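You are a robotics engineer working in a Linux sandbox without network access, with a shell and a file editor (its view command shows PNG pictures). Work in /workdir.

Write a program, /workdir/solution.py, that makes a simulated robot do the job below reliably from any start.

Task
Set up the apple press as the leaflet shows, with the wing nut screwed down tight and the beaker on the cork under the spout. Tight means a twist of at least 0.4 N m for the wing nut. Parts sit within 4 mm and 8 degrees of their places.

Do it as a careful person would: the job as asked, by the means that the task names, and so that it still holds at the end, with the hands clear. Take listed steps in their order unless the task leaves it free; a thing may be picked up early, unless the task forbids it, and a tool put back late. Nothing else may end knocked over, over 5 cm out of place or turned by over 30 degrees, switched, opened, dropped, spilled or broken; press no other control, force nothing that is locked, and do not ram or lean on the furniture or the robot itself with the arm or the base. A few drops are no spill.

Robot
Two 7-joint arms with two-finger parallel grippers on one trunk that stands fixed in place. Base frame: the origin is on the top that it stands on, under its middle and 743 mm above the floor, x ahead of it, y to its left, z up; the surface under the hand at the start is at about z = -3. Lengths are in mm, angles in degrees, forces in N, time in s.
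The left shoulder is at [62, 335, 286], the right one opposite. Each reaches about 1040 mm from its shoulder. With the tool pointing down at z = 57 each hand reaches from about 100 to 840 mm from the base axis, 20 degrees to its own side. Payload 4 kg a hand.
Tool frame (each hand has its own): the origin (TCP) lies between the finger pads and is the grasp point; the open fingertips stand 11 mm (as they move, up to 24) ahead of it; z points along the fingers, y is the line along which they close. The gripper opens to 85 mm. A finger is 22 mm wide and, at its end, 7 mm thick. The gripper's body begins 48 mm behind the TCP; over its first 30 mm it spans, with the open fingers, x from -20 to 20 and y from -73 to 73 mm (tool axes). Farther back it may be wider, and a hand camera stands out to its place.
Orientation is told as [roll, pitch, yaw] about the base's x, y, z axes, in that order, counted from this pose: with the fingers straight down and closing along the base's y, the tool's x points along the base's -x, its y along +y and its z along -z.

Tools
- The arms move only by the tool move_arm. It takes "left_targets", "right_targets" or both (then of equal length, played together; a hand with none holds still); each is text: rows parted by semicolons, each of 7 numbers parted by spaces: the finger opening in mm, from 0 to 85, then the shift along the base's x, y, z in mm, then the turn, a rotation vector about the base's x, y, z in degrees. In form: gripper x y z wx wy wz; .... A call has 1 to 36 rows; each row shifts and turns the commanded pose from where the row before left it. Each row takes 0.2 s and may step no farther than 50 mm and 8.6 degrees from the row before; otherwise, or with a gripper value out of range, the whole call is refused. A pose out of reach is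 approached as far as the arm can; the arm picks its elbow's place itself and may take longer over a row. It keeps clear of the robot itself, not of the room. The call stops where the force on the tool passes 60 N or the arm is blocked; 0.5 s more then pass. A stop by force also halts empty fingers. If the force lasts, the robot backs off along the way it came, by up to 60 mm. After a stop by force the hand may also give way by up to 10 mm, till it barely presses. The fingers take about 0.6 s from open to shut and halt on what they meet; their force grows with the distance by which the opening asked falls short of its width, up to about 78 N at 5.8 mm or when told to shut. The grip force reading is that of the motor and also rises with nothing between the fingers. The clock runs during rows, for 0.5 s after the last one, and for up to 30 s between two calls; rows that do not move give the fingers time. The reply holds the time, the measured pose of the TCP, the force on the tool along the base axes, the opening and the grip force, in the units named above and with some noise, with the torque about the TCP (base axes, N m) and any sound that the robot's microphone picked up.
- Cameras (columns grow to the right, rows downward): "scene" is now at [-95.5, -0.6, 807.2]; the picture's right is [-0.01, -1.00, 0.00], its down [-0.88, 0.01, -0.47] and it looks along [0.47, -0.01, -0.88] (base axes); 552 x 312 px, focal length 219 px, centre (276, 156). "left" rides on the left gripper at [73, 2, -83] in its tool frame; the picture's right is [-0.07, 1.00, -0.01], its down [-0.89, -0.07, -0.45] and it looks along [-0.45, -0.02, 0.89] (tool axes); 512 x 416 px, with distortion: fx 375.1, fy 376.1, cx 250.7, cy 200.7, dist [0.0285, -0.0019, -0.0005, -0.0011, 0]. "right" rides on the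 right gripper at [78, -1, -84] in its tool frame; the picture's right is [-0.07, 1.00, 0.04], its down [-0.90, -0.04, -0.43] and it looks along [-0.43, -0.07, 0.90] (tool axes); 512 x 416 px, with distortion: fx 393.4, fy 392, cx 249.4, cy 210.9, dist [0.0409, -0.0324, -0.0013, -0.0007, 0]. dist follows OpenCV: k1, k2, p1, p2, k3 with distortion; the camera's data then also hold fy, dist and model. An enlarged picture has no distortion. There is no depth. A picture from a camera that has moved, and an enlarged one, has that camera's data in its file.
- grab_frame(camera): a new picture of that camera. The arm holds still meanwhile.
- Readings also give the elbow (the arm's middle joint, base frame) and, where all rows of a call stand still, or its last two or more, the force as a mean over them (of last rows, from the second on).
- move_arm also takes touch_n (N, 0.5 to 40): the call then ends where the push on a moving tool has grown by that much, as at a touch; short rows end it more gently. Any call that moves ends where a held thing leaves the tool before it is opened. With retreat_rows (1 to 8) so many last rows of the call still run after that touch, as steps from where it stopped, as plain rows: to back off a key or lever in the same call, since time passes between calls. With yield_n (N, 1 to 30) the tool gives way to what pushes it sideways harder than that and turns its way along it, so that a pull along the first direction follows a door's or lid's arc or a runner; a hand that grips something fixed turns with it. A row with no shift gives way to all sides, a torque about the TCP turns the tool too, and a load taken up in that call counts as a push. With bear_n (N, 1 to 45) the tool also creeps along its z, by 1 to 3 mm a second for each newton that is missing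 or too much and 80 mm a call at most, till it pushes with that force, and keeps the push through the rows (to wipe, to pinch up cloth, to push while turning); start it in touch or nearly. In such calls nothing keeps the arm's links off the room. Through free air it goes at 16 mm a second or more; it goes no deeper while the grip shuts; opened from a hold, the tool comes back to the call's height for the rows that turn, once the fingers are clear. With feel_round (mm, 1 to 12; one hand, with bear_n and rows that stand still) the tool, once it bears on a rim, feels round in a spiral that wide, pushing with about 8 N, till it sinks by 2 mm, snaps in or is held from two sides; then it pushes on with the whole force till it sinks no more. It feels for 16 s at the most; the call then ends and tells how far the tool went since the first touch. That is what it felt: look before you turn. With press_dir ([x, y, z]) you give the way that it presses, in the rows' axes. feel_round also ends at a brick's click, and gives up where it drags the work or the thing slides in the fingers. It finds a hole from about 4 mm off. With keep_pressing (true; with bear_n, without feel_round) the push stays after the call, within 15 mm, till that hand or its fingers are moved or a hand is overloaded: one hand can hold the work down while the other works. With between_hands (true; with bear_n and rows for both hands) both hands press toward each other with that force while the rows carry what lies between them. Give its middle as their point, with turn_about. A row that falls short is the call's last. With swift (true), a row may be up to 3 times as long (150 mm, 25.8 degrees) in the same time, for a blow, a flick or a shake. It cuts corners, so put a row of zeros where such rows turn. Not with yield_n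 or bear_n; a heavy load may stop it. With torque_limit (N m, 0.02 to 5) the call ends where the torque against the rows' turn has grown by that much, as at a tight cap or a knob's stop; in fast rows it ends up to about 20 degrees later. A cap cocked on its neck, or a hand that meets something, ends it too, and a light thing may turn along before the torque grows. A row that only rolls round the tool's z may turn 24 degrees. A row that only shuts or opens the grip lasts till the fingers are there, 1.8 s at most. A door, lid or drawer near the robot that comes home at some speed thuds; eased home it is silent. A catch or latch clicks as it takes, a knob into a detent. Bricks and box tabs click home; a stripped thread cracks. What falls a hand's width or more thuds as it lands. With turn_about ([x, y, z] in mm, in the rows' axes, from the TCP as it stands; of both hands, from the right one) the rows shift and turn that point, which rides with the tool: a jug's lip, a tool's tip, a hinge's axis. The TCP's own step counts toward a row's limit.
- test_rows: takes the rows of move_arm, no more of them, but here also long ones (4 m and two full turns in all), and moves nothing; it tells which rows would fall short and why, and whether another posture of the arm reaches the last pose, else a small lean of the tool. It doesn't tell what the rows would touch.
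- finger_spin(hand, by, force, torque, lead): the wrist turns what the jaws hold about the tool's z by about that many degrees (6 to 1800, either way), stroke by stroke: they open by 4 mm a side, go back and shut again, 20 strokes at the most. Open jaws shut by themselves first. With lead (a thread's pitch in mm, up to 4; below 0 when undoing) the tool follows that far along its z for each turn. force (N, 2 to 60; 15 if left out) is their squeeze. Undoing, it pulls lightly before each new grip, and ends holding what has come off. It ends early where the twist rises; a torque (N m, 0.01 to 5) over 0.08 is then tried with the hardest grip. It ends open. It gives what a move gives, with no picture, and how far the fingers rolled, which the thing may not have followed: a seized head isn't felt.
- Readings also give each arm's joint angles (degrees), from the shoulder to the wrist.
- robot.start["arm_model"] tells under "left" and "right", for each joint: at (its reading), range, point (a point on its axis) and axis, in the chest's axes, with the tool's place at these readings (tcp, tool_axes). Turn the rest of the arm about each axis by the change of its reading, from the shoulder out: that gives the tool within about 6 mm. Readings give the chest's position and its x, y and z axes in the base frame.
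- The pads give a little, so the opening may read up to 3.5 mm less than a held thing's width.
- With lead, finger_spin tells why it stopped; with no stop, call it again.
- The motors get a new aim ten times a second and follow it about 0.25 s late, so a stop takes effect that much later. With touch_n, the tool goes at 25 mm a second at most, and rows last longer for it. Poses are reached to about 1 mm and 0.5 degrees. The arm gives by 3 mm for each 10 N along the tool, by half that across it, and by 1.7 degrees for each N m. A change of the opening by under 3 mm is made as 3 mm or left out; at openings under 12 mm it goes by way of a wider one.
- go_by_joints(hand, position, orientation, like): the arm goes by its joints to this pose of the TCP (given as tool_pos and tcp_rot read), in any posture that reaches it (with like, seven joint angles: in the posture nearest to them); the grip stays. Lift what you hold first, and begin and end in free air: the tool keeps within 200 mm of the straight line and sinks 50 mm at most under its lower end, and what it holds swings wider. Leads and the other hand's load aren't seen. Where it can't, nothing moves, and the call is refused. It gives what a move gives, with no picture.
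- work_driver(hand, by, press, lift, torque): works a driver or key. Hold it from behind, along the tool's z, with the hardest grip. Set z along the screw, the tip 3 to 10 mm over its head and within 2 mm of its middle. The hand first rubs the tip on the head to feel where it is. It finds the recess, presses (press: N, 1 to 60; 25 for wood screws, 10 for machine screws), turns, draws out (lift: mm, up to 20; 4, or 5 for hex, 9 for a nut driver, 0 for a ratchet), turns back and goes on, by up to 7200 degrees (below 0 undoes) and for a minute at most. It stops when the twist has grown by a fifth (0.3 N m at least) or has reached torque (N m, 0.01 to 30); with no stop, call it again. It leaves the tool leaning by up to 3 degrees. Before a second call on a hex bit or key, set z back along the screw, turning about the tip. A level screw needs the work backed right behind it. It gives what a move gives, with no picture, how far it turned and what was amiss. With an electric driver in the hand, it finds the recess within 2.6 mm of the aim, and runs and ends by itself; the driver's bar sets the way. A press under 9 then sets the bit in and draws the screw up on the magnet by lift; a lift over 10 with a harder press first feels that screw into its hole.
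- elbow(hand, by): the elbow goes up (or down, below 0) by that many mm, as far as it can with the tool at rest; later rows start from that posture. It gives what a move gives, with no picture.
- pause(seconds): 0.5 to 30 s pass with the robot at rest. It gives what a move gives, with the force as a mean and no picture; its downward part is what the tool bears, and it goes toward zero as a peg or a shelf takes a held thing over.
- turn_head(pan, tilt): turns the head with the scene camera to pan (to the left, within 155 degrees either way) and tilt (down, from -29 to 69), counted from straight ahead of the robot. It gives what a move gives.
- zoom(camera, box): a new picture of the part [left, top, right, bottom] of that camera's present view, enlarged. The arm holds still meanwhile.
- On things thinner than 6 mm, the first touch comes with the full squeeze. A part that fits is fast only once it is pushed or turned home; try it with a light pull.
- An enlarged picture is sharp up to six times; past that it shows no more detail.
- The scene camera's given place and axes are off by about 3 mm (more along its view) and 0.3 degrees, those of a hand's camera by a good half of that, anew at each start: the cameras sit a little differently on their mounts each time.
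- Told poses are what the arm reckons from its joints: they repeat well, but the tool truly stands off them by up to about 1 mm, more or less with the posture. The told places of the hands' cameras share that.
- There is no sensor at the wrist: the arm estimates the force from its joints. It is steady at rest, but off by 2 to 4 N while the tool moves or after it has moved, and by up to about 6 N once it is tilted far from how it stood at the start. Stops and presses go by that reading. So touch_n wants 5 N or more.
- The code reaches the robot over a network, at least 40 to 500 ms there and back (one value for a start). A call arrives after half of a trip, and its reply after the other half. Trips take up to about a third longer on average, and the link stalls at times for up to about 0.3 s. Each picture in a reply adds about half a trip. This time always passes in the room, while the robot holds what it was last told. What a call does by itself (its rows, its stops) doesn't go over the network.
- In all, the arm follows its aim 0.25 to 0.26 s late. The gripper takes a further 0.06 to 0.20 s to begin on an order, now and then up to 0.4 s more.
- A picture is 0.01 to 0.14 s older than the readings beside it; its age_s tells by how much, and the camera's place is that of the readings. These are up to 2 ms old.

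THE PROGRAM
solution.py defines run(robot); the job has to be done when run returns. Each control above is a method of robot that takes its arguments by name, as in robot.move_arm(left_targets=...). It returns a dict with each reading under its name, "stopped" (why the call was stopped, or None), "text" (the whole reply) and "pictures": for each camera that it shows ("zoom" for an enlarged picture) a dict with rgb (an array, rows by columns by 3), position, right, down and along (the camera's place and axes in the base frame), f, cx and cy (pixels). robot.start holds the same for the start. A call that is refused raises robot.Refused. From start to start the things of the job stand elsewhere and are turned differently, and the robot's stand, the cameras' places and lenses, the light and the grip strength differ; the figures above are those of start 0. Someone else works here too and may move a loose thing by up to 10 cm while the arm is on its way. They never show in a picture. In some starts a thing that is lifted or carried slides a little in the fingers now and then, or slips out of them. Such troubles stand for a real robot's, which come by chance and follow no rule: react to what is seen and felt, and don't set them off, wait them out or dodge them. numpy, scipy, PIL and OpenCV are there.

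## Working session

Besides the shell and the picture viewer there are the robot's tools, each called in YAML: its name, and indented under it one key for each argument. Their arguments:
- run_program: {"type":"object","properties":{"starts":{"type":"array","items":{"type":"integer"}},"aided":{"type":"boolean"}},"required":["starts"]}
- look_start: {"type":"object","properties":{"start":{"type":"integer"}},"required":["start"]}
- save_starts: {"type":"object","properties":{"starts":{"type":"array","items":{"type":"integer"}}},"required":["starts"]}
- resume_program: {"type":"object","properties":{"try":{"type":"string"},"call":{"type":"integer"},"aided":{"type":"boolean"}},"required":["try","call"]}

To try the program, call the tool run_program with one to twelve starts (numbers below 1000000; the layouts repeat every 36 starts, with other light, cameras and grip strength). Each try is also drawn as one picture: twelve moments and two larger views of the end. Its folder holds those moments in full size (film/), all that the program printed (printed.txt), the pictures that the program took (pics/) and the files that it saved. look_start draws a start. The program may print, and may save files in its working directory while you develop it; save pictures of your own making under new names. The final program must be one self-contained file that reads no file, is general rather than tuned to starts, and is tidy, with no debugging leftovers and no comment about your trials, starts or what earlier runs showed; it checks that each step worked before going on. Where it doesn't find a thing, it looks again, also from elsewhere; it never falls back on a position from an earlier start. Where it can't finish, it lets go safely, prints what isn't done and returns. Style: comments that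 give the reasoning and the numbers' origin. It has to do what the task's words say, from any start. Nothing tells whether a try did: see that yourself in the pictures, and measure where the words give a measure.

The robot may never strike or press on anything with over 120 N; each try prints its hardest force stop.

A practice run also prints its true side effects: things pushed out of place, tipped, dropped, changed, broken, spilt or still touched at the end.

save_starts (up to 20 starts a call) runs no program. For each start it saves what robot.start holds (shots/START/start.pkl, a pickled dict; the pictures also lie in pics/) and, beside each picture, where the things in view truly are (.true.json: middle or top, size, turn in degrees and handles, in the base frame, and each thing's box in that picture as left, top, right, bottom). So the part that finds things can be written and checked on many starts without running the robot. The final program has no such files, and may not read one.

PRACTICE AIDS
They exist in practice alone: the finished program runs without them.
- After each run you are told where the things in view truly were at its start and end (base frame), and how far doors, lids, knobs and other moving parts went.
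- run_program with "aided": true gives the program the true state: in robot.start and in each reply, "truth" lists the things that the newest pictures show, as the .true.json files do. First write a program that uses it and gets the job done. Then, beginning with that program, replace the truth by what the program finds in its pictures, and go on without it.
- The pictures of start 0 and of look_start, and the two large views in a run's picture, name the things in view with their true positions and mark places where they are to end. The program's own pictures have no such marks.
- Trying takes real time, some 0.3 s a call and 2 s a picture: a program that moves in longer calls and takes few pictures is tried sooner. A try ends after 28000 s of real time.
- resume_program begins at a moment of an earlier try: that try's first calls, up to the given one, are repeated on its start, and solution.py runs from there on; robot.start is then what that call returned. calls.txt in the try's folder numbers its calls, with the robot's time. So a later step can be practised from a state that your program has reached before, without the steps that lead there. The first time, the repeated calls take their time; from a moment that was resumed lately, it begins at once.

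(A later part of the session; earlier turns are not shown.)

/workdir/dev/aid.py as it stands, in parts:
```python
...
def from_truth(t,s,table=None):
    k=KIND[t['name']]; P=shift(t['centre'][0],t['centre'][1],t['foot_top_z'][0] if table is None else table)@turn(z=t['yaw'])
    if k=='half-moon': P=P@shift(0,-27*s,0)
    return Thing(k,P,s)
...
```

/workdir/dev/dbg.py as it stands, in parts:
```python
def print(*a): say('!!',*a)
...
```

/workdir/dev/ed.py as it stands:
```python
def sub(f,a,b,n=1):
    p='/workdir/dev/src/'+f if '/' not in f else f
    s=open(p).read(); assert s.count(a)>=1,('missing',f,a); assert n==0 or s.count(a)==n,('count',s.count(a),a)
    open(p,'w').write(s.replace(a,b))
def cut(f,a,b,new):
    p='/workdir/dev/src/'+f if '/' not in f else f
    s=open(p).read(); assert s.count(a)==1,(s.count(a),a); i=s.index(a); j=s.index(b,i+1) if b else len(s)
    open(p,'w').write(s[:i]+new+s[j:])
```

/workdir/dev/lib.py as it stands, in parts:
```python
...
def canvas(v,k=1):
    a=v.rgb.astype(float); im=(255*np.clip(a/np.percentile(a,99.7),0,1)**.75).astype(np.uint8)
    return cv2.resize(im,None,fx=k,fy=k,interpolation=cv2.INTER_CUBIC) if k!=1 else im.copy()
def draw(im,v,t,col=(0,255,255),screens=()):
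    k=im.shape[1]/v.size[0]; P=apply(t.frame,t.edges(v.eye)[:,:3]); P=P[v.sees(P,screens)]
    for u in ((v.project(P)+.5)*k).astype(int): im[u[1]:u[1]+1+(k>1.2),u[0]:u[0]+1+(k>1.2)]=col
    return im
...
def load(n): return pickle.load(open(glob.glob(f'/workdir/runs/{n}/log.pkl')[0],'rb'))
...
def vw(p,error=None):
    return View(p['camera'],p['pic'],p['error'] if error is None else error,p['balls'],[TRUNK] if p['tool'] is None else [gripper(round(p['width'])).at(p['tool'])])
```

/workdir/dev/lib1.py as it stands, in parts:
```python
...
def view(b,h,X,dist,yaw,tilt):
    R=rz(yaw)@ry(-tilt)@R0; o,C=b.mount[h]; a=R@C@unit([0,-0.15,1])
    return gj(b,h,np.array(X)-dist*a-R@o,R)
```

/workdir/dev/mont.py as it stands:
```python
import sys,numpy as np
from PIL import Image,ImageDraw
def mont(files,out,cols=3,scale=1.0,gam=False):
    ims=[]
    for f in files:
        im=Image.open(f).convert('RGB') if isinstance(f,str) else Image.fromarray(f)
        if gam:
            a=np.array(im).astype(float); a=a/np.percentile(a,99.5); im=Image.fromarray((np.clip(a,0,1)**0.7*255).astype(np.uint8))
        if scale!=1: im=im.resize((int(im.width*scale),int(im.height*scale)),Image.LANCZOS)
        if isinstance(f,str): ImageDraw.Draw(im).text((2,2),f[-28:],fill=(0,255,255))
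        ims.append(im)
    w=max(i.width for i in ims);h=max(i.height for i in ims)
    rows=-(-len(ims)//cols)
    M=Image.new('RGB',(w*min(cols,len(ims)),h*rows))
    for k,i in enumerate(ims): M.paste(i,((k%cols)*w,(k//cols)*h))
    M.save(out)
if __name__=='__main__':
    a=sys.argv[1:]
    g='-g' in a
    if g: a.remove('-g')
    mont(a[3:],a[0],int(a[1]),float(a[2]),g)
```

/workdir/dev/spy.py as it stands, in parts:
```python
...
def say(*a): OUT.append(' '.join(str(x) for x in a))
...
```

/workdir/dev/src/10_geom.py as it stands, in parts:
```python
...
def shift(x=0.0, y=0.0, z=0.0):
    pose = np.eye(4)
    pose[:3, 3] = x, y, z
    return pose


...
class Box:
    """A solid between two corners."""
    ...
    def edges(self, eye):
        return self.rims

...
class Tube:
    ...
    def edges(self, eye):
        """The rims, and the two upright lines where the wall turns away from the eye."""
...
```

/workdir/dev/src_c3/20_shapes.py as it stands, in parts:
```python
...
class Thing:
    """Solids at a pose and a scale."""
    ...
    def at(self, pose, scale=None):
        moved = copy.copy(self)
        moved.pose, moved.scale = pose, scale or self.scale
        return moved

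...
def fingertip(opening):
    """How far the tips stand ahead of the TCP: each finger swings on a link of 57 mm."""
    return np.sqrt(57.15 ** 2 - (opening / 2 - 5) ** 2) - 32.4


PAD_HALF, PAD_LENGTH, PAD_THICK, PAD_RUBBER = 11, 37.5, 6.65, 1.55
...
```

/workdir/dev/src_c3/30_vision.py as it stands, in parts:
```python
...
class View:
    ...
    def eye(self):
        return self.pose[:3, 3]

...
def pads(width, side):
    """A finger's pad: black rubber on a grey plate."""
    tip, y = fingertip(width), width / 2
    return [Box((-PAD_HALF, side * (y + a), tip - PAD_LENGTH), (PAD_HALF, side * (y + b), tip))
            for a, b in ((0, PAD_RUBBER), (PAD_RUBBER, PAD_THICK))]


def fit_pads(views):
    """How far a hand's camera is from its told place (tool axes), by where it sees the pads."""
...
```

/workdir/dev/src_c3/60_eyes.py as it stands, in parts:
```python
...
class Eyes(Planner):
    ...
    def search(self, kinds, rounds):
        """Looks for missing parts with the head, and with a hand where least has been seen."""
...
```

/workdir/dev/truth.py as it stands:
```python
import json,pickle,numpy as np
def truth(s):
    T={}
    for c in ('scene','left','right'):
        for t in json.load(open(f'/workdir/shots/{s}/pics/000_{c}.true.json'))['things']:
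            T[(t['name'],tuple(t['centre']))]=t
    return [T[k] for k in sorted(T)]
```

View /workdir/runs/028_start6/film.png

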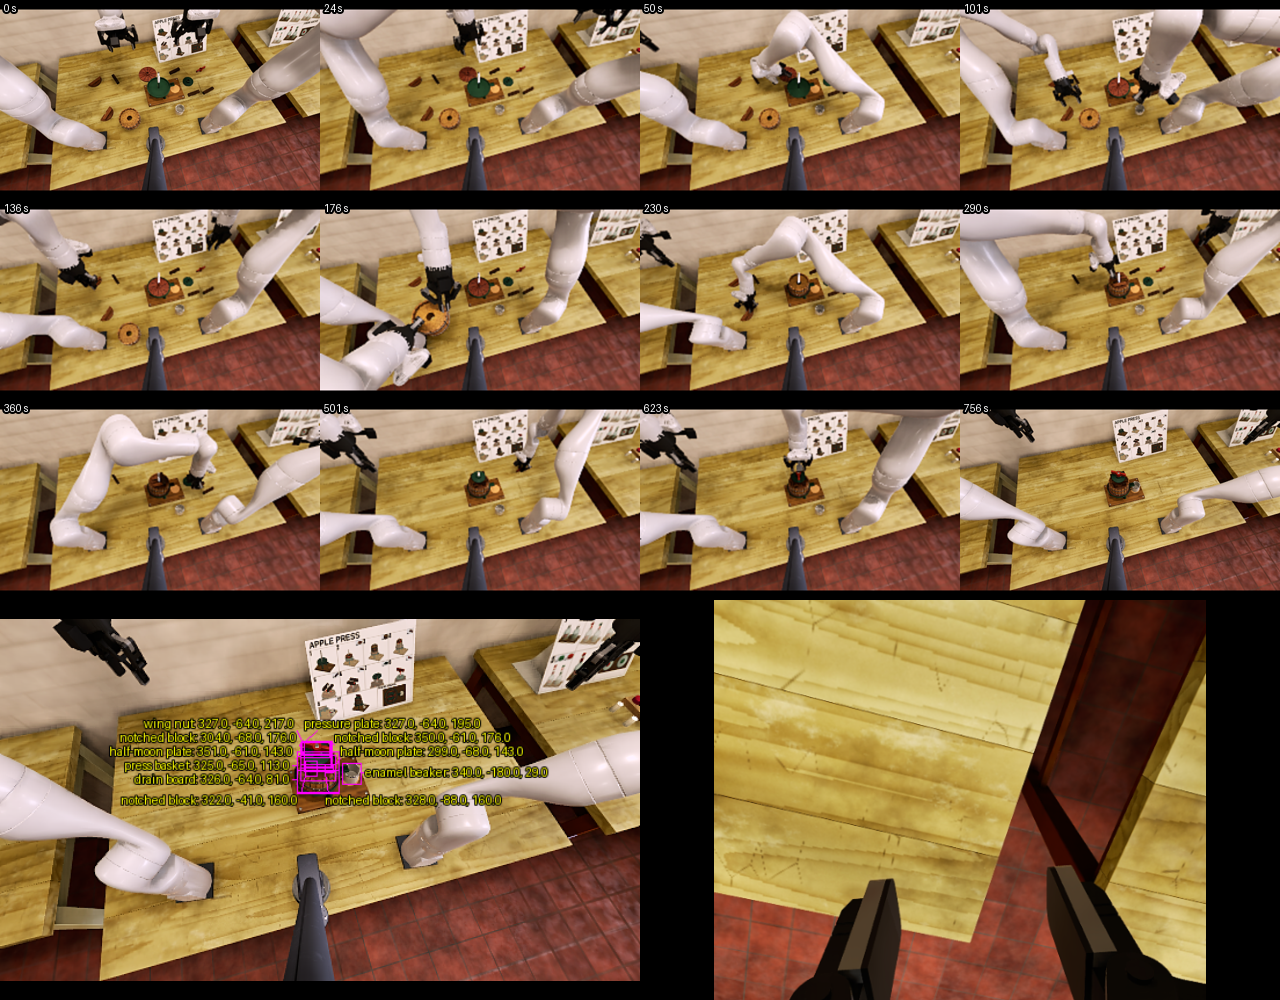

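```bash
cd /workdir; grep -hE '^>(press|short)' runs/028_start0/say.txt | cut -c1-100 | tr '\n' ' '; for s in 4 5 6; do echo; grep -hE '^>(press|short)' runs/028_start$s/say.txt | cut -c1-70 | tr '\n' ' '; done; echo; awk '/#104 /,/#127 /' runs/028_start0/say.txt | grep -v '^  pic' | cut -c1-170 | head -24; grep '>inspect' runs/028_start0/say.txt | cut -c1-170
```

```text
>press [342.4  -5.3  -2. ] -84.1 0.946 true [0.949, -3.0] head [1.1 1.6 0. ] leaflet [ 580.9 -359.8] >short 0.2 >short 1.3 >short 3.6 >short 4.4 >short 3.9 >short 4.0 >short 5.3 >short 4.3 >short 3.0 >short 4.8 >short 0.2 >short 5.1 >short 4.9 >short 3.5 >short 3.8 >short 4.8 >short 3.4 >short 4.9 >short 4.1 >short 4.6 >short 4.7 >short 4.9 >short -0.3 >short -0.4 >short 4.7 >short 2.1 >short 0.3 >short -1.8 >short 1.2 
>press [332.1  64.2  -1.7] -93.8 0.923 true [0.927, -3.0] head [3.6 0. >short -0.8 >short 1.0 >short 0.0 >short -0.4 >short -0.7 >short -0.7 >short -1.1 >short -0.9 >short 0.3 >short -1.8 >short 0.2 
>press [316.1 -15.2  -5.4] -92.2 1.005 true [1.008, -5.0] head [4.  1. >short 0.3 >short 5.3 >short -0.7 >short -0.8 >short -0.5 >short -0.1 >short 0.0 >short -0.1 >short -0.0 >short 1.0 >short -1.0 >short 1.5 
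>press [327.2 -64.1 -10.3] -83.4 0.974 true [0.975, -10.0] head [-2.7  >short 1.2 >short 2.5 >short -0.7 >short 0.3 >short 0.6 >short 2.1 >short 0.7 >short 0.7 >short 1.1 >short -1.0 >short 2.7 
  #104 t244 mo r [260.4 362.  140.9] F [0.2 1.4 0.9] T [-0.34, 0.02, -0.06] w 18.9 78.0 
>hold x [ 0.8  0.  -3.3 -0.   0.1  0.1] sup 0.87 sh 0.86 err [ 1.2 -1.2  4.6] yaw 0 tilt 0/0
  #106 t255 go r [362.7  19.8 318.3] F [ 0.1  0.7 -2. ] T [-0.17, 0.07, 0.08] w 18.9 77.6 
>hold x [ 0.2 -0.  -0.5 -0.   0.1 -0.1] sup 0.88 sh 0.87 err [-0.1  1.3  4.6] yaw -0 tilt 0/0
  #108 t256 mo r [362.6  19.9 318.4] F [ 0.1  1.  -2. ] T [-0.24, 0.06, 0.1] w 18.9 78.1 
  #109 t262 mo r [362.6  19.8 191.3] F [ 1.   0.5 -0.3] T [-0.06, 0.16, 0.25] w 18.9 77.3 
>hold x [ 0.1 -0.   0.  -0.  -0.5 -0.1] sup 0.87 sh 0.83 err [0.8 1.3 4.5] yaw -0 tilt 0/0
>lineup [-1.  -0.6] x [ 0.3  0.8 -0.3  0. ] sup 0.72 sh 0.43
  #111 t265 mo r [362.1  21.1 172.9] F [-0.6  0.1  0.5] T [0.06, 0.09, 0.13] w 18.9 78.2 stopped in row 11 (right hand): touch
  #112 t266 mo r [362.1  21.1 177.8] F [-0.2 -1.1 -2. ] T [0.13, -0.03, 0.13] w 18.9 77.8 
>hold x [-0.1  0.   0.  -0.1  0.1 -0. ] sup 0.87 sh 0.84 err [0.3 1.5 4.1] yaw -0 tilt 0/0
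  #114 t268 mo r [361.1  20.7 172.8] F [ 0.7 -0.5  1.2] T [0.06, 0.07, 0.17] w 18.9 77.8 stopped in row 5 (right hand): touch
  #115 t269 mo r [361.   21.1 178.3] F [-1.3  0.  -1.7] T [0.01, -0.15, 0.06] w 18.9 77.6 
>hold x [ 0.  -0.1  0.  -0.  -0.3 -0. ] sup 0.87 sh 0.77 err [0.3 1.6 4.5] yaw 0 tilt 0/0
  #117 t271 mo r [361.1  19.8 173. ] F [ 0.7  1.8 -0.1] T [-0.1, 0.14, 0.0] w 18.9 78.4 stopped in row 6 (right hand): touch
  #118 t272 mo r [360.9  19.9 177.3] F [ 0.4  2.3 -3.3] T [0.2, 0.09, -0.07] w 18.9 77.6 
>hold x [-0.1 -0.   0.2 -0.1  0.1  0. ] sup 0.92 sh 0.72 err [0.2 1.5 4.2] yaw -0 tilt 0/0
  #120 t274 mo r [360.6  21.7 173.2] F [-0.2  0.9  0.4] T [-0.1, 0.03, -0.04] w 18.9 77.4 stopped in row 6 (right hand): touch
  #121 t275 mo r [360.6  22.7 177.4] F [ 0.  -0.5 -1.8] T [-0.06, -0.02, 0.07] w 18.9 77.6 
>hold x [-0.1  0.   0.1 -0.1 -0.1 -0. ] sup 0.89 sh 0.79 err [-0.   1.3  4.3] yaw -0 tilt 0/0
  #123 t277 mo r [362.8  20.5 173. ] F [-0.3  0.6 -0.2] T [0.03, 0.1, 0.03] w 18.9 77.7 stopped in row 6 (right hand): touch
  #124 t278 mo r [363.1  20.5 178.4] F [-1.1  0.5 -2.7] T [-0.13, -0.03, 0.08] w 18.9 78.2 
>hold x [ 0.1 -0.  -0.2 -0.1  0.3  0. ] sup 0.89 sh 0.79 err [0.5 1.  4.5] yaw -0 tilt 0/0
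  #126 t280 mo r [360.2  21.1 173.1] F [ 3.6  0.8 -1.2] T [-0.06, 0.12, 0.22] w 18.9 77.7 stopped in row 7 (right hand): touch
>inspect x [-0.3  0.3  0.7 -0.2  0.3 -0. ] sup 0.88 sh 0.72 err [0.1 1.  0.7] yaw 0 tilt 0/0 | seat err [ 0.4  0.7 -0. ] yaw 0 tilt 0/0
>inspect x [-1.1  0.1 -0.6 -0.4  0.4 -0. ] sup 0.75 sh 0.83 err [ 0.3 -0.2 -0.4] yaw 0 tilt 0/1 | seat err [ 1.4 -0.3  0.2] yaw 0 tilt 0/0
>inspect x [-0.  -0.1  1.   0.5  0.1 -0.1] sup 0.94 sh 0.99 err [ 1.  -3.   1.3] yaw -0 tilt 0/1 | seat err [ 1.  -2.9  0.3] yaw -0 tilt 0/0
>inspect x [-0.5  0.   0.4  0.2  1.4 -0. ] sup 0.80 sh 0.78 err [0.3 0.3 0.8] yaw -0 tilt 0/1 | seat err [0.8 0.3 0.3] yaw -0 tilt 0/0
>inspect x [-0.6 -0.1  0.5 -0.   0.2 -0.1] sup 0.91 sh 1.00 err [0.5 0.3 0. ] yaw 1 tilt 0/0 | seat err [ 1.1  0.3 -0.4] yaw 1 tilt 0/0
>inspect x [-0.1 -0.5 -0.2  0.1  0.  -0.1] sup 0.91 sh 1.00 err [ 1.6 -0.4 -0.7] yaw -0 tilt 0/0 | seat err [ 1.7  0.2 -0.4] yaw -0 tilt 0/0
>inspect x [-0.2 -1.2 -0.1  0.1  0.   0.2] sup 0.92 sh 1.00 err [-0.4 -0.8 -0.4] yaw 0 tilt 0/0 | seat err [-0.2  0.4 -0.3] yaw -0 tilt 0/0
>inspect x [ 0.1 -0.4  0.   0.2 -0.   0.1] sup 0.92 sh 1.00 err [ 0.1  0.6 -0.3] yaw -0 tilt 0/0 | seat err [-0.   1.1 -0.3] yaw -0 tilt 0/0
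>inspect x [ 0.5 -0.3  0.4  0.2 -0.  -0. ] sup 0.94 sh 0.89 err [-0.1 -0.5  1. ] yaw 0 tilt 0/0 | seat err [-0.6 -0.3  0.6] yaw 0 tilt 0/0
>inspect x [ 0.8  0.4 -0.5 -0.1 -0.1 -0.3] sup 0.93 sh 0.94 err [1.2 0.2 1.8] yaw -0 tilt 0/0 | seat err [ 0.4 -0.3  2.3] yaw -0 tilt 0/0
>inspect x [-0.5 -1.2  0.7  0.2 -0.3 -0. ] sup 0.91 sh 0.90 err [ 0.3 -0.4  0.3] yaw 0 tilt 0/0 | seat err [ 0.8  0.7 -0.3] yaw 0 tilt 0/0
```

```bash
cd /workdir/dev; sed -n '/^def gripped/,$p' src/30_vision.py; cat > t10.py <<'E'
from lib import *
for d in sorted(glob.glob('/workdir/runs/028_*')+glob.glob('/workdir/runs/016_*')):
    L=pickle.load(open(d+'/log.pkl','rb')); S=list(L['state'].values())[0]
    print(d[-12:],S['err'],[p['width'] for p in L['pics'][:4]])
E
python3 t10.py; sed -n '13,60p' lib.py
```

```text
def gripped(held):
    """A model that shifts (x, y, z) in the tool frame and turns about the pads' ends."""
    pivot = shift(z=15)
    return lambda x, view: held.at(view.tool @ shift(*x[:3]) @ pivot @ turn(*x[3:])
                                   @ inverse(pivot) @ held.pose)


def pads(width, side):
    """A finger's pad: black rubber on a grey plate."""
    tip, y = fingertip(width), width / 2
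    return [Box((-PAD_HALF, side * (y + a), tip - PAD_LENGTH), (PAD_HALF, side * (y + b), tip))
            for a, b in ((0, PAD_RUBBER), (PAD_RUBBER, PAD_THICK))]


def fit_pads(views):
    """How far a hand's camera is from its told place (tool axes), by where it sees the pads."""
    def finger(side):
        things = {view: Thing("hand", view.tool, solids=pads(view.width, side)) for view in views}
        return lambda x, view: things[view].at(view.tool @ shift(x[0], x[1] + side * x[3], x[2]))

    result = fit(views, [(finger(-1), ()), (finger(1), ())], (2, 2, 3, 0.3))
    return -result.x[:3], result
/016_start10 [array([-3.07,  2.47, -0.55]), array([ 0.24,  2.59, -0.46])] [30.0, 85.3, 29.6, 85.3]
/016_start11 [array([ 0.66, -0.69, -4.45]), array([1.78, 0.97, 2.14])] [30.1, 85.2, 30.1, 85.2]
/016_start13 [array([-1.14, -0.16, -1.55]), array([0.83, 1.16, 0.41])] [30.0, 85.3, 30.0, 85.3]
s/016_start6 [array([-1.1 , -0.96,  1.22]), array([-0.46,  0.25,  3.16])] [29.9, 85.1, 29.7, 84.7]
s/028_start0 [array([ 1.37, -0.45, -1.49]), array([-1.04, -1.33, -1.23])] [30.1, 85.1, 30.4, 85.1]
s/028_start4 [array([1.17, 1.21, 0.78]), array([0.23, 0.01, 1.17])] [30.0, 85.2, 30.8, 84.8]
s/028_start5 [array([0.37, 1.69, 0.18]), array([ 0.81,  2.83, -1.3 ])] [30.0, 85.0, 29.6, 84.6]
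s/028_start6 [array([-1.1 , -0.96,  1.21]), array([-0.46,  0.25,  3.15])] [29.9, 85.1, 29.7, 84.7]
def shot(s): return pickle.load(open(f'/workdir/shots/{s}/start.pkl','rb'))
def allballs(st,r=None):
    r=r or st; B=[MAST]
    for h in ('left','right'):
        c=Chain(st,h); B+=[c.balls(r[h+'_joint angles'])[0],column(c.foot,c.points[0],50)]
    return np.vstack(B)
SHOTS=sorted(map(int,os.listdir('/workdir/shots')))
exec(open('/workdir/dev/aid.py').read())
def toolof(r,c):
    T=shift(*r[c+'_tool_pos']); T[:3,:3]=Rotation.from_euler('xyz',r[c+'_tcp_rot'],degrees=True).as_matrix(); return T@DOWN
def load(n): return pickle.load(open(glob.glob(f'/workdir/runs/{n}/log.pkl')[0],'rb'))
def mk(t): return t and Thing(*t)
def vw(p,error=None):
    return View(p['camera'],p['pic'],p['error'] if error is None else error,p['balls'],[TRUNK] if p['tool'] is None else [gripper(round(p['width'])).at(p['tool'])])
```

```bash
cd /workdir/dev; cat mont.py; cat > t10.py <<'E'
from lib import *
L=load('028_start0'); ims=[]
V=[]
for p in L['pics'][2:4]:
    v=vw(p); v.hands=[]; v.tool=p['tool']; v.width=p['width']; V.append(v)
e,r=fit_pads(V); print(e,r[:3])
for p in L['pics'][2:4]:
    v=vw(p,p['tool'][:3,:3]@e); v.hands=[]; im=canvas(v,1.25)
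    for sd in (-1,1): draw(im,v,Thing('hand',p['tool'],solids=pads(p['width'],sd)))
    ims.append(im)
for p in [p for p in L['pics'] if p['call'] in (105,107)]:
    v=vw(p); im=canvas(v,1.25); t=[t for t in p['truth'] if t['name']=='half-moon plate']; t=max(t,key=lambda t:t['centre'][2]); print(t)
    draw(im,v,from_truth(t,0.949),(0,255,0)); v.hands=[]
    for sd in (-1,1): draw(im,v,Thing('hand',p['tool'],solids=pads(p['width'],sd)))
    ims.append(im)
H=max(i.shape[0] for i in ims); W=max(i.shape[1] for i in ims); ims=[np.pad(i,((0,H-i.shape[0]),(0,W-i.shape[1]),(0,0))) for i in ims]
cv2.imwrite('v.png',np.vstack([np.hstack(ims[:2]),np.hstack(ims[2:])])[...,::-1])
E
python3 t10.py; grep -E '^>(take|locate|hold)' ../runs/028_start0/say.txt | head -24 | cut -c1-140
```

```text
import sys,numpy as np
from PIL import Image,ImageDraw
def mont(files,out,cols=3,scale=1.0,gam=False):
    ims=[]
    for f in files:
        im=Image.open(f).convert('RGB') if isinstance(f,str) else Image.fromarray(f)
        if gam:
            a=np.array(im).astype(float); a=a/np.percentile(a,99.5); im=Image.fromarray((np.clip(a,0,1)**0.7*255).astype(np.uint8))
        if scale!=1: im=im.resize((int(im.width*scale),int(im.height*scale)),Image.LANCZOS)
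        if isinstance(f,str): ImageDraw.Draw(im).text((2,2),f[-28:],fill=(0,255,255))
        ims.append(im)
    w=max(i.width for i in ims);h=max(i.height for i in ims)
    rows=-(-len(ims)//cols)
    M=Image.new('RGB',(w*min(cols,len(ims)),h*rows))
    for k,i in enumerate(ims): M.paste(i,((k%cols)*w,(k//cols)*h))
    M.save(out)
if __name__=='__main__':
    a=sys.argv[1:]
    g='-g' in a
    if g: a.remove('-g')
    mont(a[3:],a[0],int(a[1]),float(a[2]),g)
[-1.04 -1.33 -1.23] (array([1.04, 1.33, 1.23, 0.04]), np.float64(0.8020447779220294), np.float64(1.0))
{'name': 'half-moon plate', 'centre': [316.0, -5.0, 145.0], 'size': [100.0, 49.0, 23.0], 'yaw': 96.0, 'tilt': 0, 'foot_top_z': [134.0, 157.0]}
{'name': 'half-moon plate', 'centre': [368.0, -4.0, 291.0], 'size': [100.0, 49.0, 23.0], 'yaw': -84.0, 'tilt': 0, 'foot_top_z': [279.0, 302.0]}
>take drain board [594.6 173.5   8.4] left g0.0 c0.3 w26.5 lean 38
>locate x [ 2.5  2.2  0.3 -0. ] sup 0.84 sh 1.00 err [0.2 0.7 0.7] yaw 0 tilt 0/0
>locate x [-0.1 -0.2  0.1 -0. ] sup 0.81 sh 1.00 err [0.3 0.9 0.6] yaw 0 tilt 0/0
>hold x [ 0.3 -0.1  0.3  0.1  0.1 -0.1] sup 0.82 sh 0.94 err [-0.2  0.7  0.4] yaw 0 tilt 0/0
>hold x [-0.   0.  -0.1  0.  -0.  -0. ] sup 0.84 sh 0.93 err [-0.2  0.6  0.6] yaw 0 tilt 0/0
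>take basket [119.9 179.6  31.1] left g0.0 c4.2 w11.8 lean 32
>locate x [-1.   1.9 -0.4  0. ] sup 0.77 sh 0.58 err [-1.  -0.6 -0.3] yaw 0 tilt 0/0
>locate x [-0.4 -0.4 -0.2  0. ] sup 0.72 sh 0.66 err [-0.3 -0.5 -0.7] yaw 0 tilt 0/0
>take basket [119.7 181.5  30.3] right g0.0 c1.6 w11.8 lean 32
>locate x [-1.3  0.9 -0.   0. ] sup 0.65 sh 0.85 err [-1.7  0.4 -0.7] yaw 0 tilt 0/0
>locate x [-0.9  0.2  0.4  0. ] sup 0.65 sh 0.85 err [-1.6  0.7 -0.5] yaw 0 tilt 0/0
>hold x [-1.2  0.4 -0.7  1.8 -0.3  2.2] sup 0.76 sh 0.55 err [ 0.2  0.1 -0.2] yaw 0 tilt 1/2
>hold x [-0.   0.  -0.2 -0.   0.2 -0.2] sup 0.77 sh 0.54 err [-0.1 -0.1 -0.4] yaw 0 tilt 1/2
>take half-moon [ 507.6 -392.4    9.1] right g0.1 c1.4 w18.9 lean 25
>locate x [ 0.4 -1.1  0.3 -0.4] sup 0.79 sh 1.00 err [-0.9  0.3  0.4] yaw 0 tilt 0/0
>locate x [0.  0.3 0.7 0.1] sup 0.85 sh 1.00 err [-1.1  1.1  1.4] yaw 0 tilt 0/0
>hold x [-0.3 -0.2 -2.3  0.1  0.3 -0.3] sup 0.93 sh 0.80 err [-0.8  2.1  3.9] yaw -0 tilt 0/0
>hold x [ 0.1  0.1 -0.1 -0.  -0.3  0. ] sup 0.87 sh 0.83 err [ 0.6 -2.5  4. ] yaw -0 tilt 0/0
>hold x [-0.3 -0.1  0.   0.1  0.2 -0.1] sup 0.87 sh 0.82 err [-0.3 -2.9  3.3] yaw -0 tilt 1/1
>take half-moon [198.4 380.    9.1] right g0.8 c2.8 w18.9 lean 12
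>locate x [ 1.8  0.2  0.1 -0.7] sup 0.82 sh 1.00 err [ 1.1 -2.6  0.2] yaw -0 tilt 0/0
>locate x [-0.1  0.1  0.   0.2] sup 0.82 sh 1.00 err [ 0.5 -1.6  0.3] yaw -1 tilt 0/0
>hold x [ 0.8  0.  -3.3 -0.   0.1  0.1] sup 0.87 sh 0.86 err [ 1.2 -1.2  4.6] yaw 0 tilt 0/0
>hold x [ 0.2 -0.  -0.5 -0.   0.1 -0.1] sup 0.88 sh 0.87 err [-0.1  1.3  4.6] yaw -0 tilt 0/0
```

View /workdir/dev/v.png

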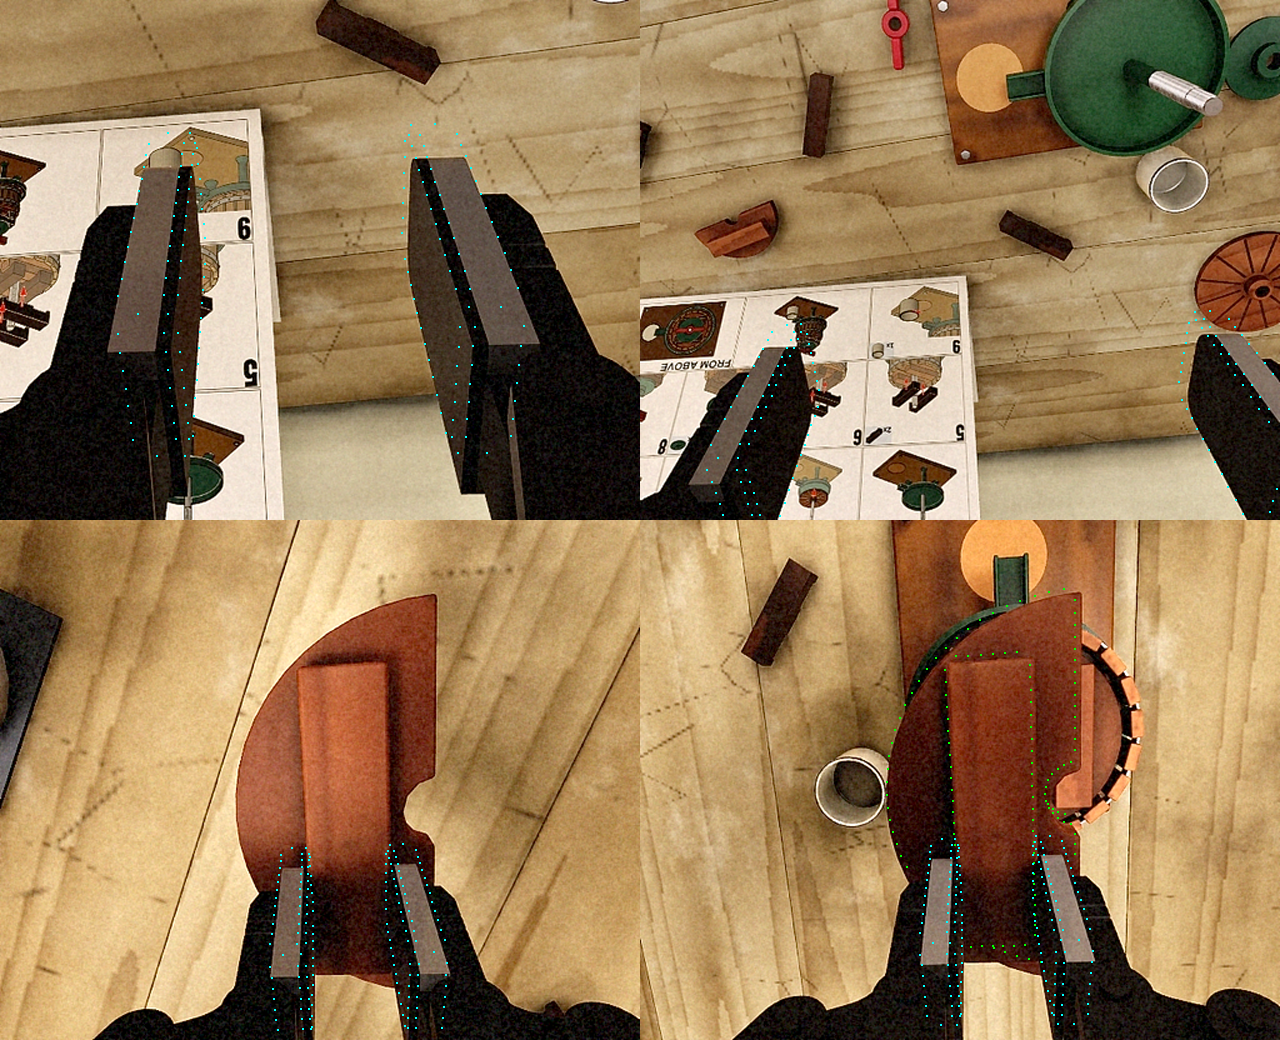

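```bash
cd /workdir/dev; python3 - <<'E'
from ed import *
cut('30_vision.py','def pads(',None,'''def pad(width, side):
    """A finger's pad: black rubber on a grey plate.

    It is built four times too large and scaled down, which puts more points on its short edges.
    """
    tip, y = fingertip(width), width / 2
    corners = [((-PAD_HALF, side * (y + a), tip - PAD_LENGTH), (PAD_HALF, side * (y + b), tip))
               for a, b in ((0, PAD_RUBBER), (PAD_RUBBER, PAD_THICK))]
    return Thing("hand", np.eye(4), 1 / 4, [Box(*np.multiply(each, 4)) for each in corners])


def fit_pads(views):
    """How far a hand's camera is from its told place (tool axes), by where it sees the pads."""
    def finger(side):
        pads = {view: pad(view.width, side) for view in views}
        return lambda x, view: pads[view].at(view.tool @ shift(x[0], x[1] + side * x[3], x[2]))

    # Only the pads' ends tell the error along the fingers, so that needs several first guesses.
    results = [fit(views, [(finger(-1), ()), (finger(1), ())], (3, 3, 6, 0.3), (2, 2, 1.5, 0.3),
                   (0, 0, z, 0)) for z in (0, -3, 3, -6, 6)]
    result = max(results, key=lambda each: each.support)
    return -result.x[:3], result
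''')
E
cat > t10.py <<'E'
from lib import *
import re
for d in sorted(glob.glob('/workdir/runs/028_*')+glob.glob('/workdir/runs/016_*')+glob.glob('/workdir/runs/015_*31')):
    L=pickle.load(open(d+'/log.pkl','rb')); S=list(L['state'].values())[0] if 'state' in L else {'err':[0,0]}
    E={'left':[],'right':[]}
    for l in open(d+'/say.txt'):
        if l.startswith('>take'): sd='left' if ' left ' in l else 'right'
        m=re.search(r'^>hold.*err \[(.*?)\]',l)
        if m: E[sd].append(float(m[1].split()[2]))
    for k,sd in enumerate(E):
        V=[]
        for p in L['pics'][2*k:2*k+2]:
            v=vw(p); v.hands=[]; v.tool=p['tool']; v.width=p['width']; V.append(v)
        RS=[]; _f=fit
        def fit(*a): r=_f(*a); RS.append('%.1f/%.2f'%(-r.x[2],r.support)); return r
        e,r=fit_pads(V); fit=_f
        print(d[-11:],sd[0],'old',S['err'][k],'new',e,' '.join(RS),'zerr %.1f'%np.median(E[sd] or 0))
E
python3 t10.py
```

```text
Traceback (most recent call last):
  File "/workdir/dev/t10.py", line 6, in <module>
    for l in open(d+'/say.txt'):
             ~~~~^^^^^^^^^^^^^^
FileNotFoundError: [Errno 2] No such file or directory: '/workdir/runs/015_start31/say.txt'
```

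```bash
cd /workdir/dev; sed -i "s/+glob.glob('\/workdir\/runs\/015_\*31')//" t10.py; python3 t10.py
```

```text
016_start10 l old [-3.07  2.47 -0.55] new [-3.1   2.47 -0.55]  zerr -1.3
016_start10 r old [ 0.24  2.59 -0.46] new [ 0.23  2.59 -0.43]  zerr -2.5
016_start11 l old [ 0.66 -0.69 -4.45] new [ 0.72 -0.69 -4.52]  zerr 0.3
016_start11 r old [1.78 0.97 2.14] new [1.83 0.97 2.07]  zerr -0.2
016_start13 l old [-1.14 -0.16 -1.55] new [-1.11 -0.15 -1.59]  zerr 0.8
016_start13 r old [0.83 1.16 0.41] new [0.88 1.15 0.41]  zerr -0.2
/016_start6 l old [-1.1  -0.96  1.22] new [-1.08 -0.96  1.2 ]  zerr 0.0
/016_start6 r old [-0.46  0.25  3.16] new [-0.5   0.25  3.22]  zerr 0.8
/028_start0 l old [ 1.37 -0.45 -1.49] new [ 1.43 -0.45 -1.52]  zerr 0.1
/028_start0 r old [-1.04 -1.33 -1.23] new [-1.02 -1.33  3.95]  zerr 4.1
/028_start4 l old [1.17 1.21 0.78] new [1.21 1.22 0.74]  zerr -0.2
/028_start4 r old [0.23 0.01 1.17] new [0.25 0.01 1.05]  zerr 0.1
/028_start5 l old [0.37 1.69 0.18] new [0.34 1.69 0.31]  zerr -0.8
/028_start5 r old [ 0.81  2.83 -1.3 ] new [ 0.86  2.83 -1.36]  zerr -0.5
/028_start6 l old [-1.1  -0.96  1.21] new [-1.09 -0.96  1.19]  zerr -0.4
/028_start6 r old [-0.46  0.25  3.15] new [-0.5   0.25  3.22]  zerr -0.1
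```

```bash
cd /workdir; grep -hE '^>(press|short)' runs/016_start10/say.txt | cut -c1-100 | tr '\n' ' '; echo; grep -B1 measure_press runs/016_start10/say.txt | cut -c1-60; grep '>inspect' runs/016_start10/say.txt | cut -c1-140; for s in 4 5 6; do awk '/==== tighten/,/>tight/' runs/028_start$s/say.txt | grep '^  #' | tail -12 | sed -E 's/.*(#[0-9]+).*T \[.*, (.*)\] w ([0-9.]+) [0-9.]+ ?(.{0,17}).*/\1 T\2 w\3 \4/' | tr '\n' ';'; echo; done; awk '/==== basket/,/==== half/' runs/028_start5/say.txt | grep -v '^  pic' | tail -16 | cut -c1-150
```

```text
>press [224.  353.5 -10.8] -85.9 1.004 true [0.998, -7.0] head [-0.8  5.4  0. ] leaflet [516.6  90.1 >short 2.5 >short 3.5 >short 0.8 >short 0.3 >short 1.4 >short 1.0 >short 1.3 >short 0.3 >short 1.1 
  #17 t18 go r [172.6 290.9 336.7] F [ 0.6  1.2 -1.1] T [-0.
  pic 10 right measure_press
--
  #28 t29 go l [289.4 348.1 329.4] F [0.8 0.3 2.3] T [0.0, 0
  pic 17 left measure_press
  #30 t34 go l [223.2 261.1 330. ] F [-1.2 -0.5 -1.2] T [0.2
  pic 18 left measure_press
>inspect x [ 0.1 -0.4  1.7 -0.1 -0.1 -0. ] sup 0.89 sh 0.73 err [ 0.1 -0.9 -0.6] yaw 0 tilt 0/0 | seat err [-0.  -0.5 -2.4] yaw 0 tilt 0/0
>inspect x [ 0.4 -1.   1.3  0.5  0.1  0. ] sup 0.73 sh 0.95 err [ 0.3 -1.5 -0.9] yaw 0 tilt 0/1 | seat err [-0.  -0.5 -2.2] yaw 0 tilt 0/0
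>inspect x [-0.6 -2.  -0.5 -0.3  0.9  0.1] sup 0.91 sh 0.93 err [ 0.4 -1.6 -2.8] yaw 0 tilt 0/1 | seat err [ 1.   0.5 -2.3] yaw 0 tilt 0/0
>inspect x [ 0.1  1.3 -0.6  0.2  0.1 -0.2] sup 0.94 sh 0.90 err [ 0.   0.9 -3. ] yaw -0 tilt 0/0 | seat err [-0.1 -0.4 -2.3] yaw 0 tilt 0/0
>inspect x [-0.9 -0.1 -0.1  0.1 -0.1  0.2] sup 0.95 sh 1.00 err [-0.1 -0.6 -2.1] yaw 0 tilt 0/0 | seat err [ 0.7 -0.5 -2. ] yaw 0 tilt 0/0
>inspect x [ 0.2 -0.7  0.2 -0.2 -0.2  0.1] sup 0.96 sh 1.00 err [-0.6 -1.1 -1.8] yaw 0 tilt 0/0 | seat err [-0.7 -0.4 -2. ] yaw 0 tilt 0/0
>inspect x [ 0.1  0.5 -0.2  0.2  0.1  0.1] sup 0.94 sh 1.00 err [ 0.   0.3 -2.1] yaw 0 tilt 0/0 | seat err [-0.1 -0.2 -1.9] yaw 0 tilt 0/0
>inspect x [ 1.   0.4  0.2 -0.1  0.3 -0.2] sup 0.96 sh 1.00 err [ 0.  -1.4 -1.7] yaw -0 tilt 0/0 | seat err [-1.  -1.8 -1.9] yaw 0 tilt 0/0
>inspect x [ 0.6  0.7  0.4 -0.3 -0.  -0. ] sup 0.96 sh 0.88 err [ 0.6  0.2 -1.4] yaw 0 tilt 0/0 | seat err [-0.  -0.5 -1.8] yaw 0 tilt 0/0
#347 T0.11 w24.0 ;#348 T-0.27 w23.2 stopped in row 3 ;#349 T0.15 w23.2 ;#350 T0.19 w22.8 ;#351 T0.42 w22.3 ;#352 T0.64 w22.3 ;#353 T0.73 w22.3 ;#354 T0.72 w22.3 ;#355 T0.96 w22.3 ;#356 T0.02 w22.3 ;#357 T0.18 w46.4 ;#358 T0.14 w46.4 ;
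#355 T0.26 w25.7 ;#356 T0.21 w25.4 ;#357 T-0.08 w25.4 ;#358 T0.03 w25.0 ;#359 T-0.6 w24.2 stopped in row 2 ;#360 T0.48 w24.2 ;#361 T0.82 w24.6 ;#362 T0.88 w24.6 ;#363 T0.99 w24.6 ;#364 T-0.35 w24.6 ;#365 T-0.27 w48.4 ;#366 T-0.2 w48.4 ;
#325 T0.03 w47.5 ;#326 T0.14 w47.5 ;#327 T0.13 w25.3 ;#328 T0.01 w24.4 stopped in row 18;#329 T0.75 w24.4 ;#330 T0.79 w24.9 ;#331 T0.85 w24.9 ;#332 T0.86 w24.9 ;#333 T1.06 w24.9 ;#334 T-0.12 w24.4 ;#335 T-0.11 w46.9 ;#336 T-0.09 w47.3 ;
  #72 t169 mo l [277.2  35.1 169.6] F [ 1.2 -0.9 -5.2] T [0.7, 0.37, 0.21] w 12.1 55.4 stopped in row 3 (right hand): touch
  #73 t170 mo l [277.   36.5 174.4] F [ 2.8  1.6 -5.2] T [0.94, 0.68, -0.06] w 12.1 54.7 
>hold x [ 0.1 -0.3  0.5 -0.9 -0.7  1. ] sup 0.71 sh 0.67 err [-0.1 -0.2 -0.1] yaw 0 tilt 2/2
  #75 t172 mo l [278.4  35.9 173.9] F [ 2.4 -0.5 -2.1] T [0.26, 0.68, -0.12] w 11.7 54.7 stopped in row 3 (right hand): touch
  #76 t173 mo l [279.2  36.4 178. ] F [ 2.4  0.1 -6.1] T [-0.01, 0.87, -0.1] w 11.7 54.4 
>hold x [ 0.3 -0.2  0.6 -1.4 -0.5  0.6] sup 0.73 sh 0.66 err [ 0.6 -0.6 -0.1] yaw 0 tilt 3/2
  #78 t175 mo l [277.7  35.3 175.2] F [ 2.4 -0.3 -1.5] T [0.07, 0.82, -0.05] w 11.7 54.6 stopped in row 5 (right hand): touch
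  #79 t176 mo l [276.9  36.7 179. ] F [ 1.1 -0.4 -3.1] T [0.37, 0.52, 0.25] w 11.7 54.9 
>hold x [-0.  -0.1 -0.  -0.4  0.   0.3] sup 0.72 sh 0.66 err [-0.2 -0.5 -0. ] yaw 0 tilt 3/2
  #81 t178 mo l [276.9  32.9 168.9] F [ 0.5  0.  -0.3] T [0.32, 0.28, 0.3] w 11.3 54.6 stopped in row 6 (right hand): touch
>short 5.3
  #82 t180 mo l [275.4  34.4 169. ] F [0.7 0.2 1.2] T [0.07, 0.13, 0.0] w 17.6 0.0 
  #83 t182 mo l [290.3  77.  247.8] F [-1.  -0.1 -1. ] T [0.0, -0.01, 0.04] w 17.6 0.0 
  #84 t184 mo r [380.  -89.9 238.4] F [1.2 0.5 0.7] T [-0.03, 0.31, -0.03] w 17.6 0.0 
>inspect x [ 1.2  0.7  0.2  0.4 -0.1  0. ] sup 0.70 sh 0.97 err [ 0.3 -0.5  0.3] yaw 0 tilt 0/0 | seat err [-0.9 -1.2  0.1] yaw 0 tilt 0/0
@ 85 ==== half-moon
```

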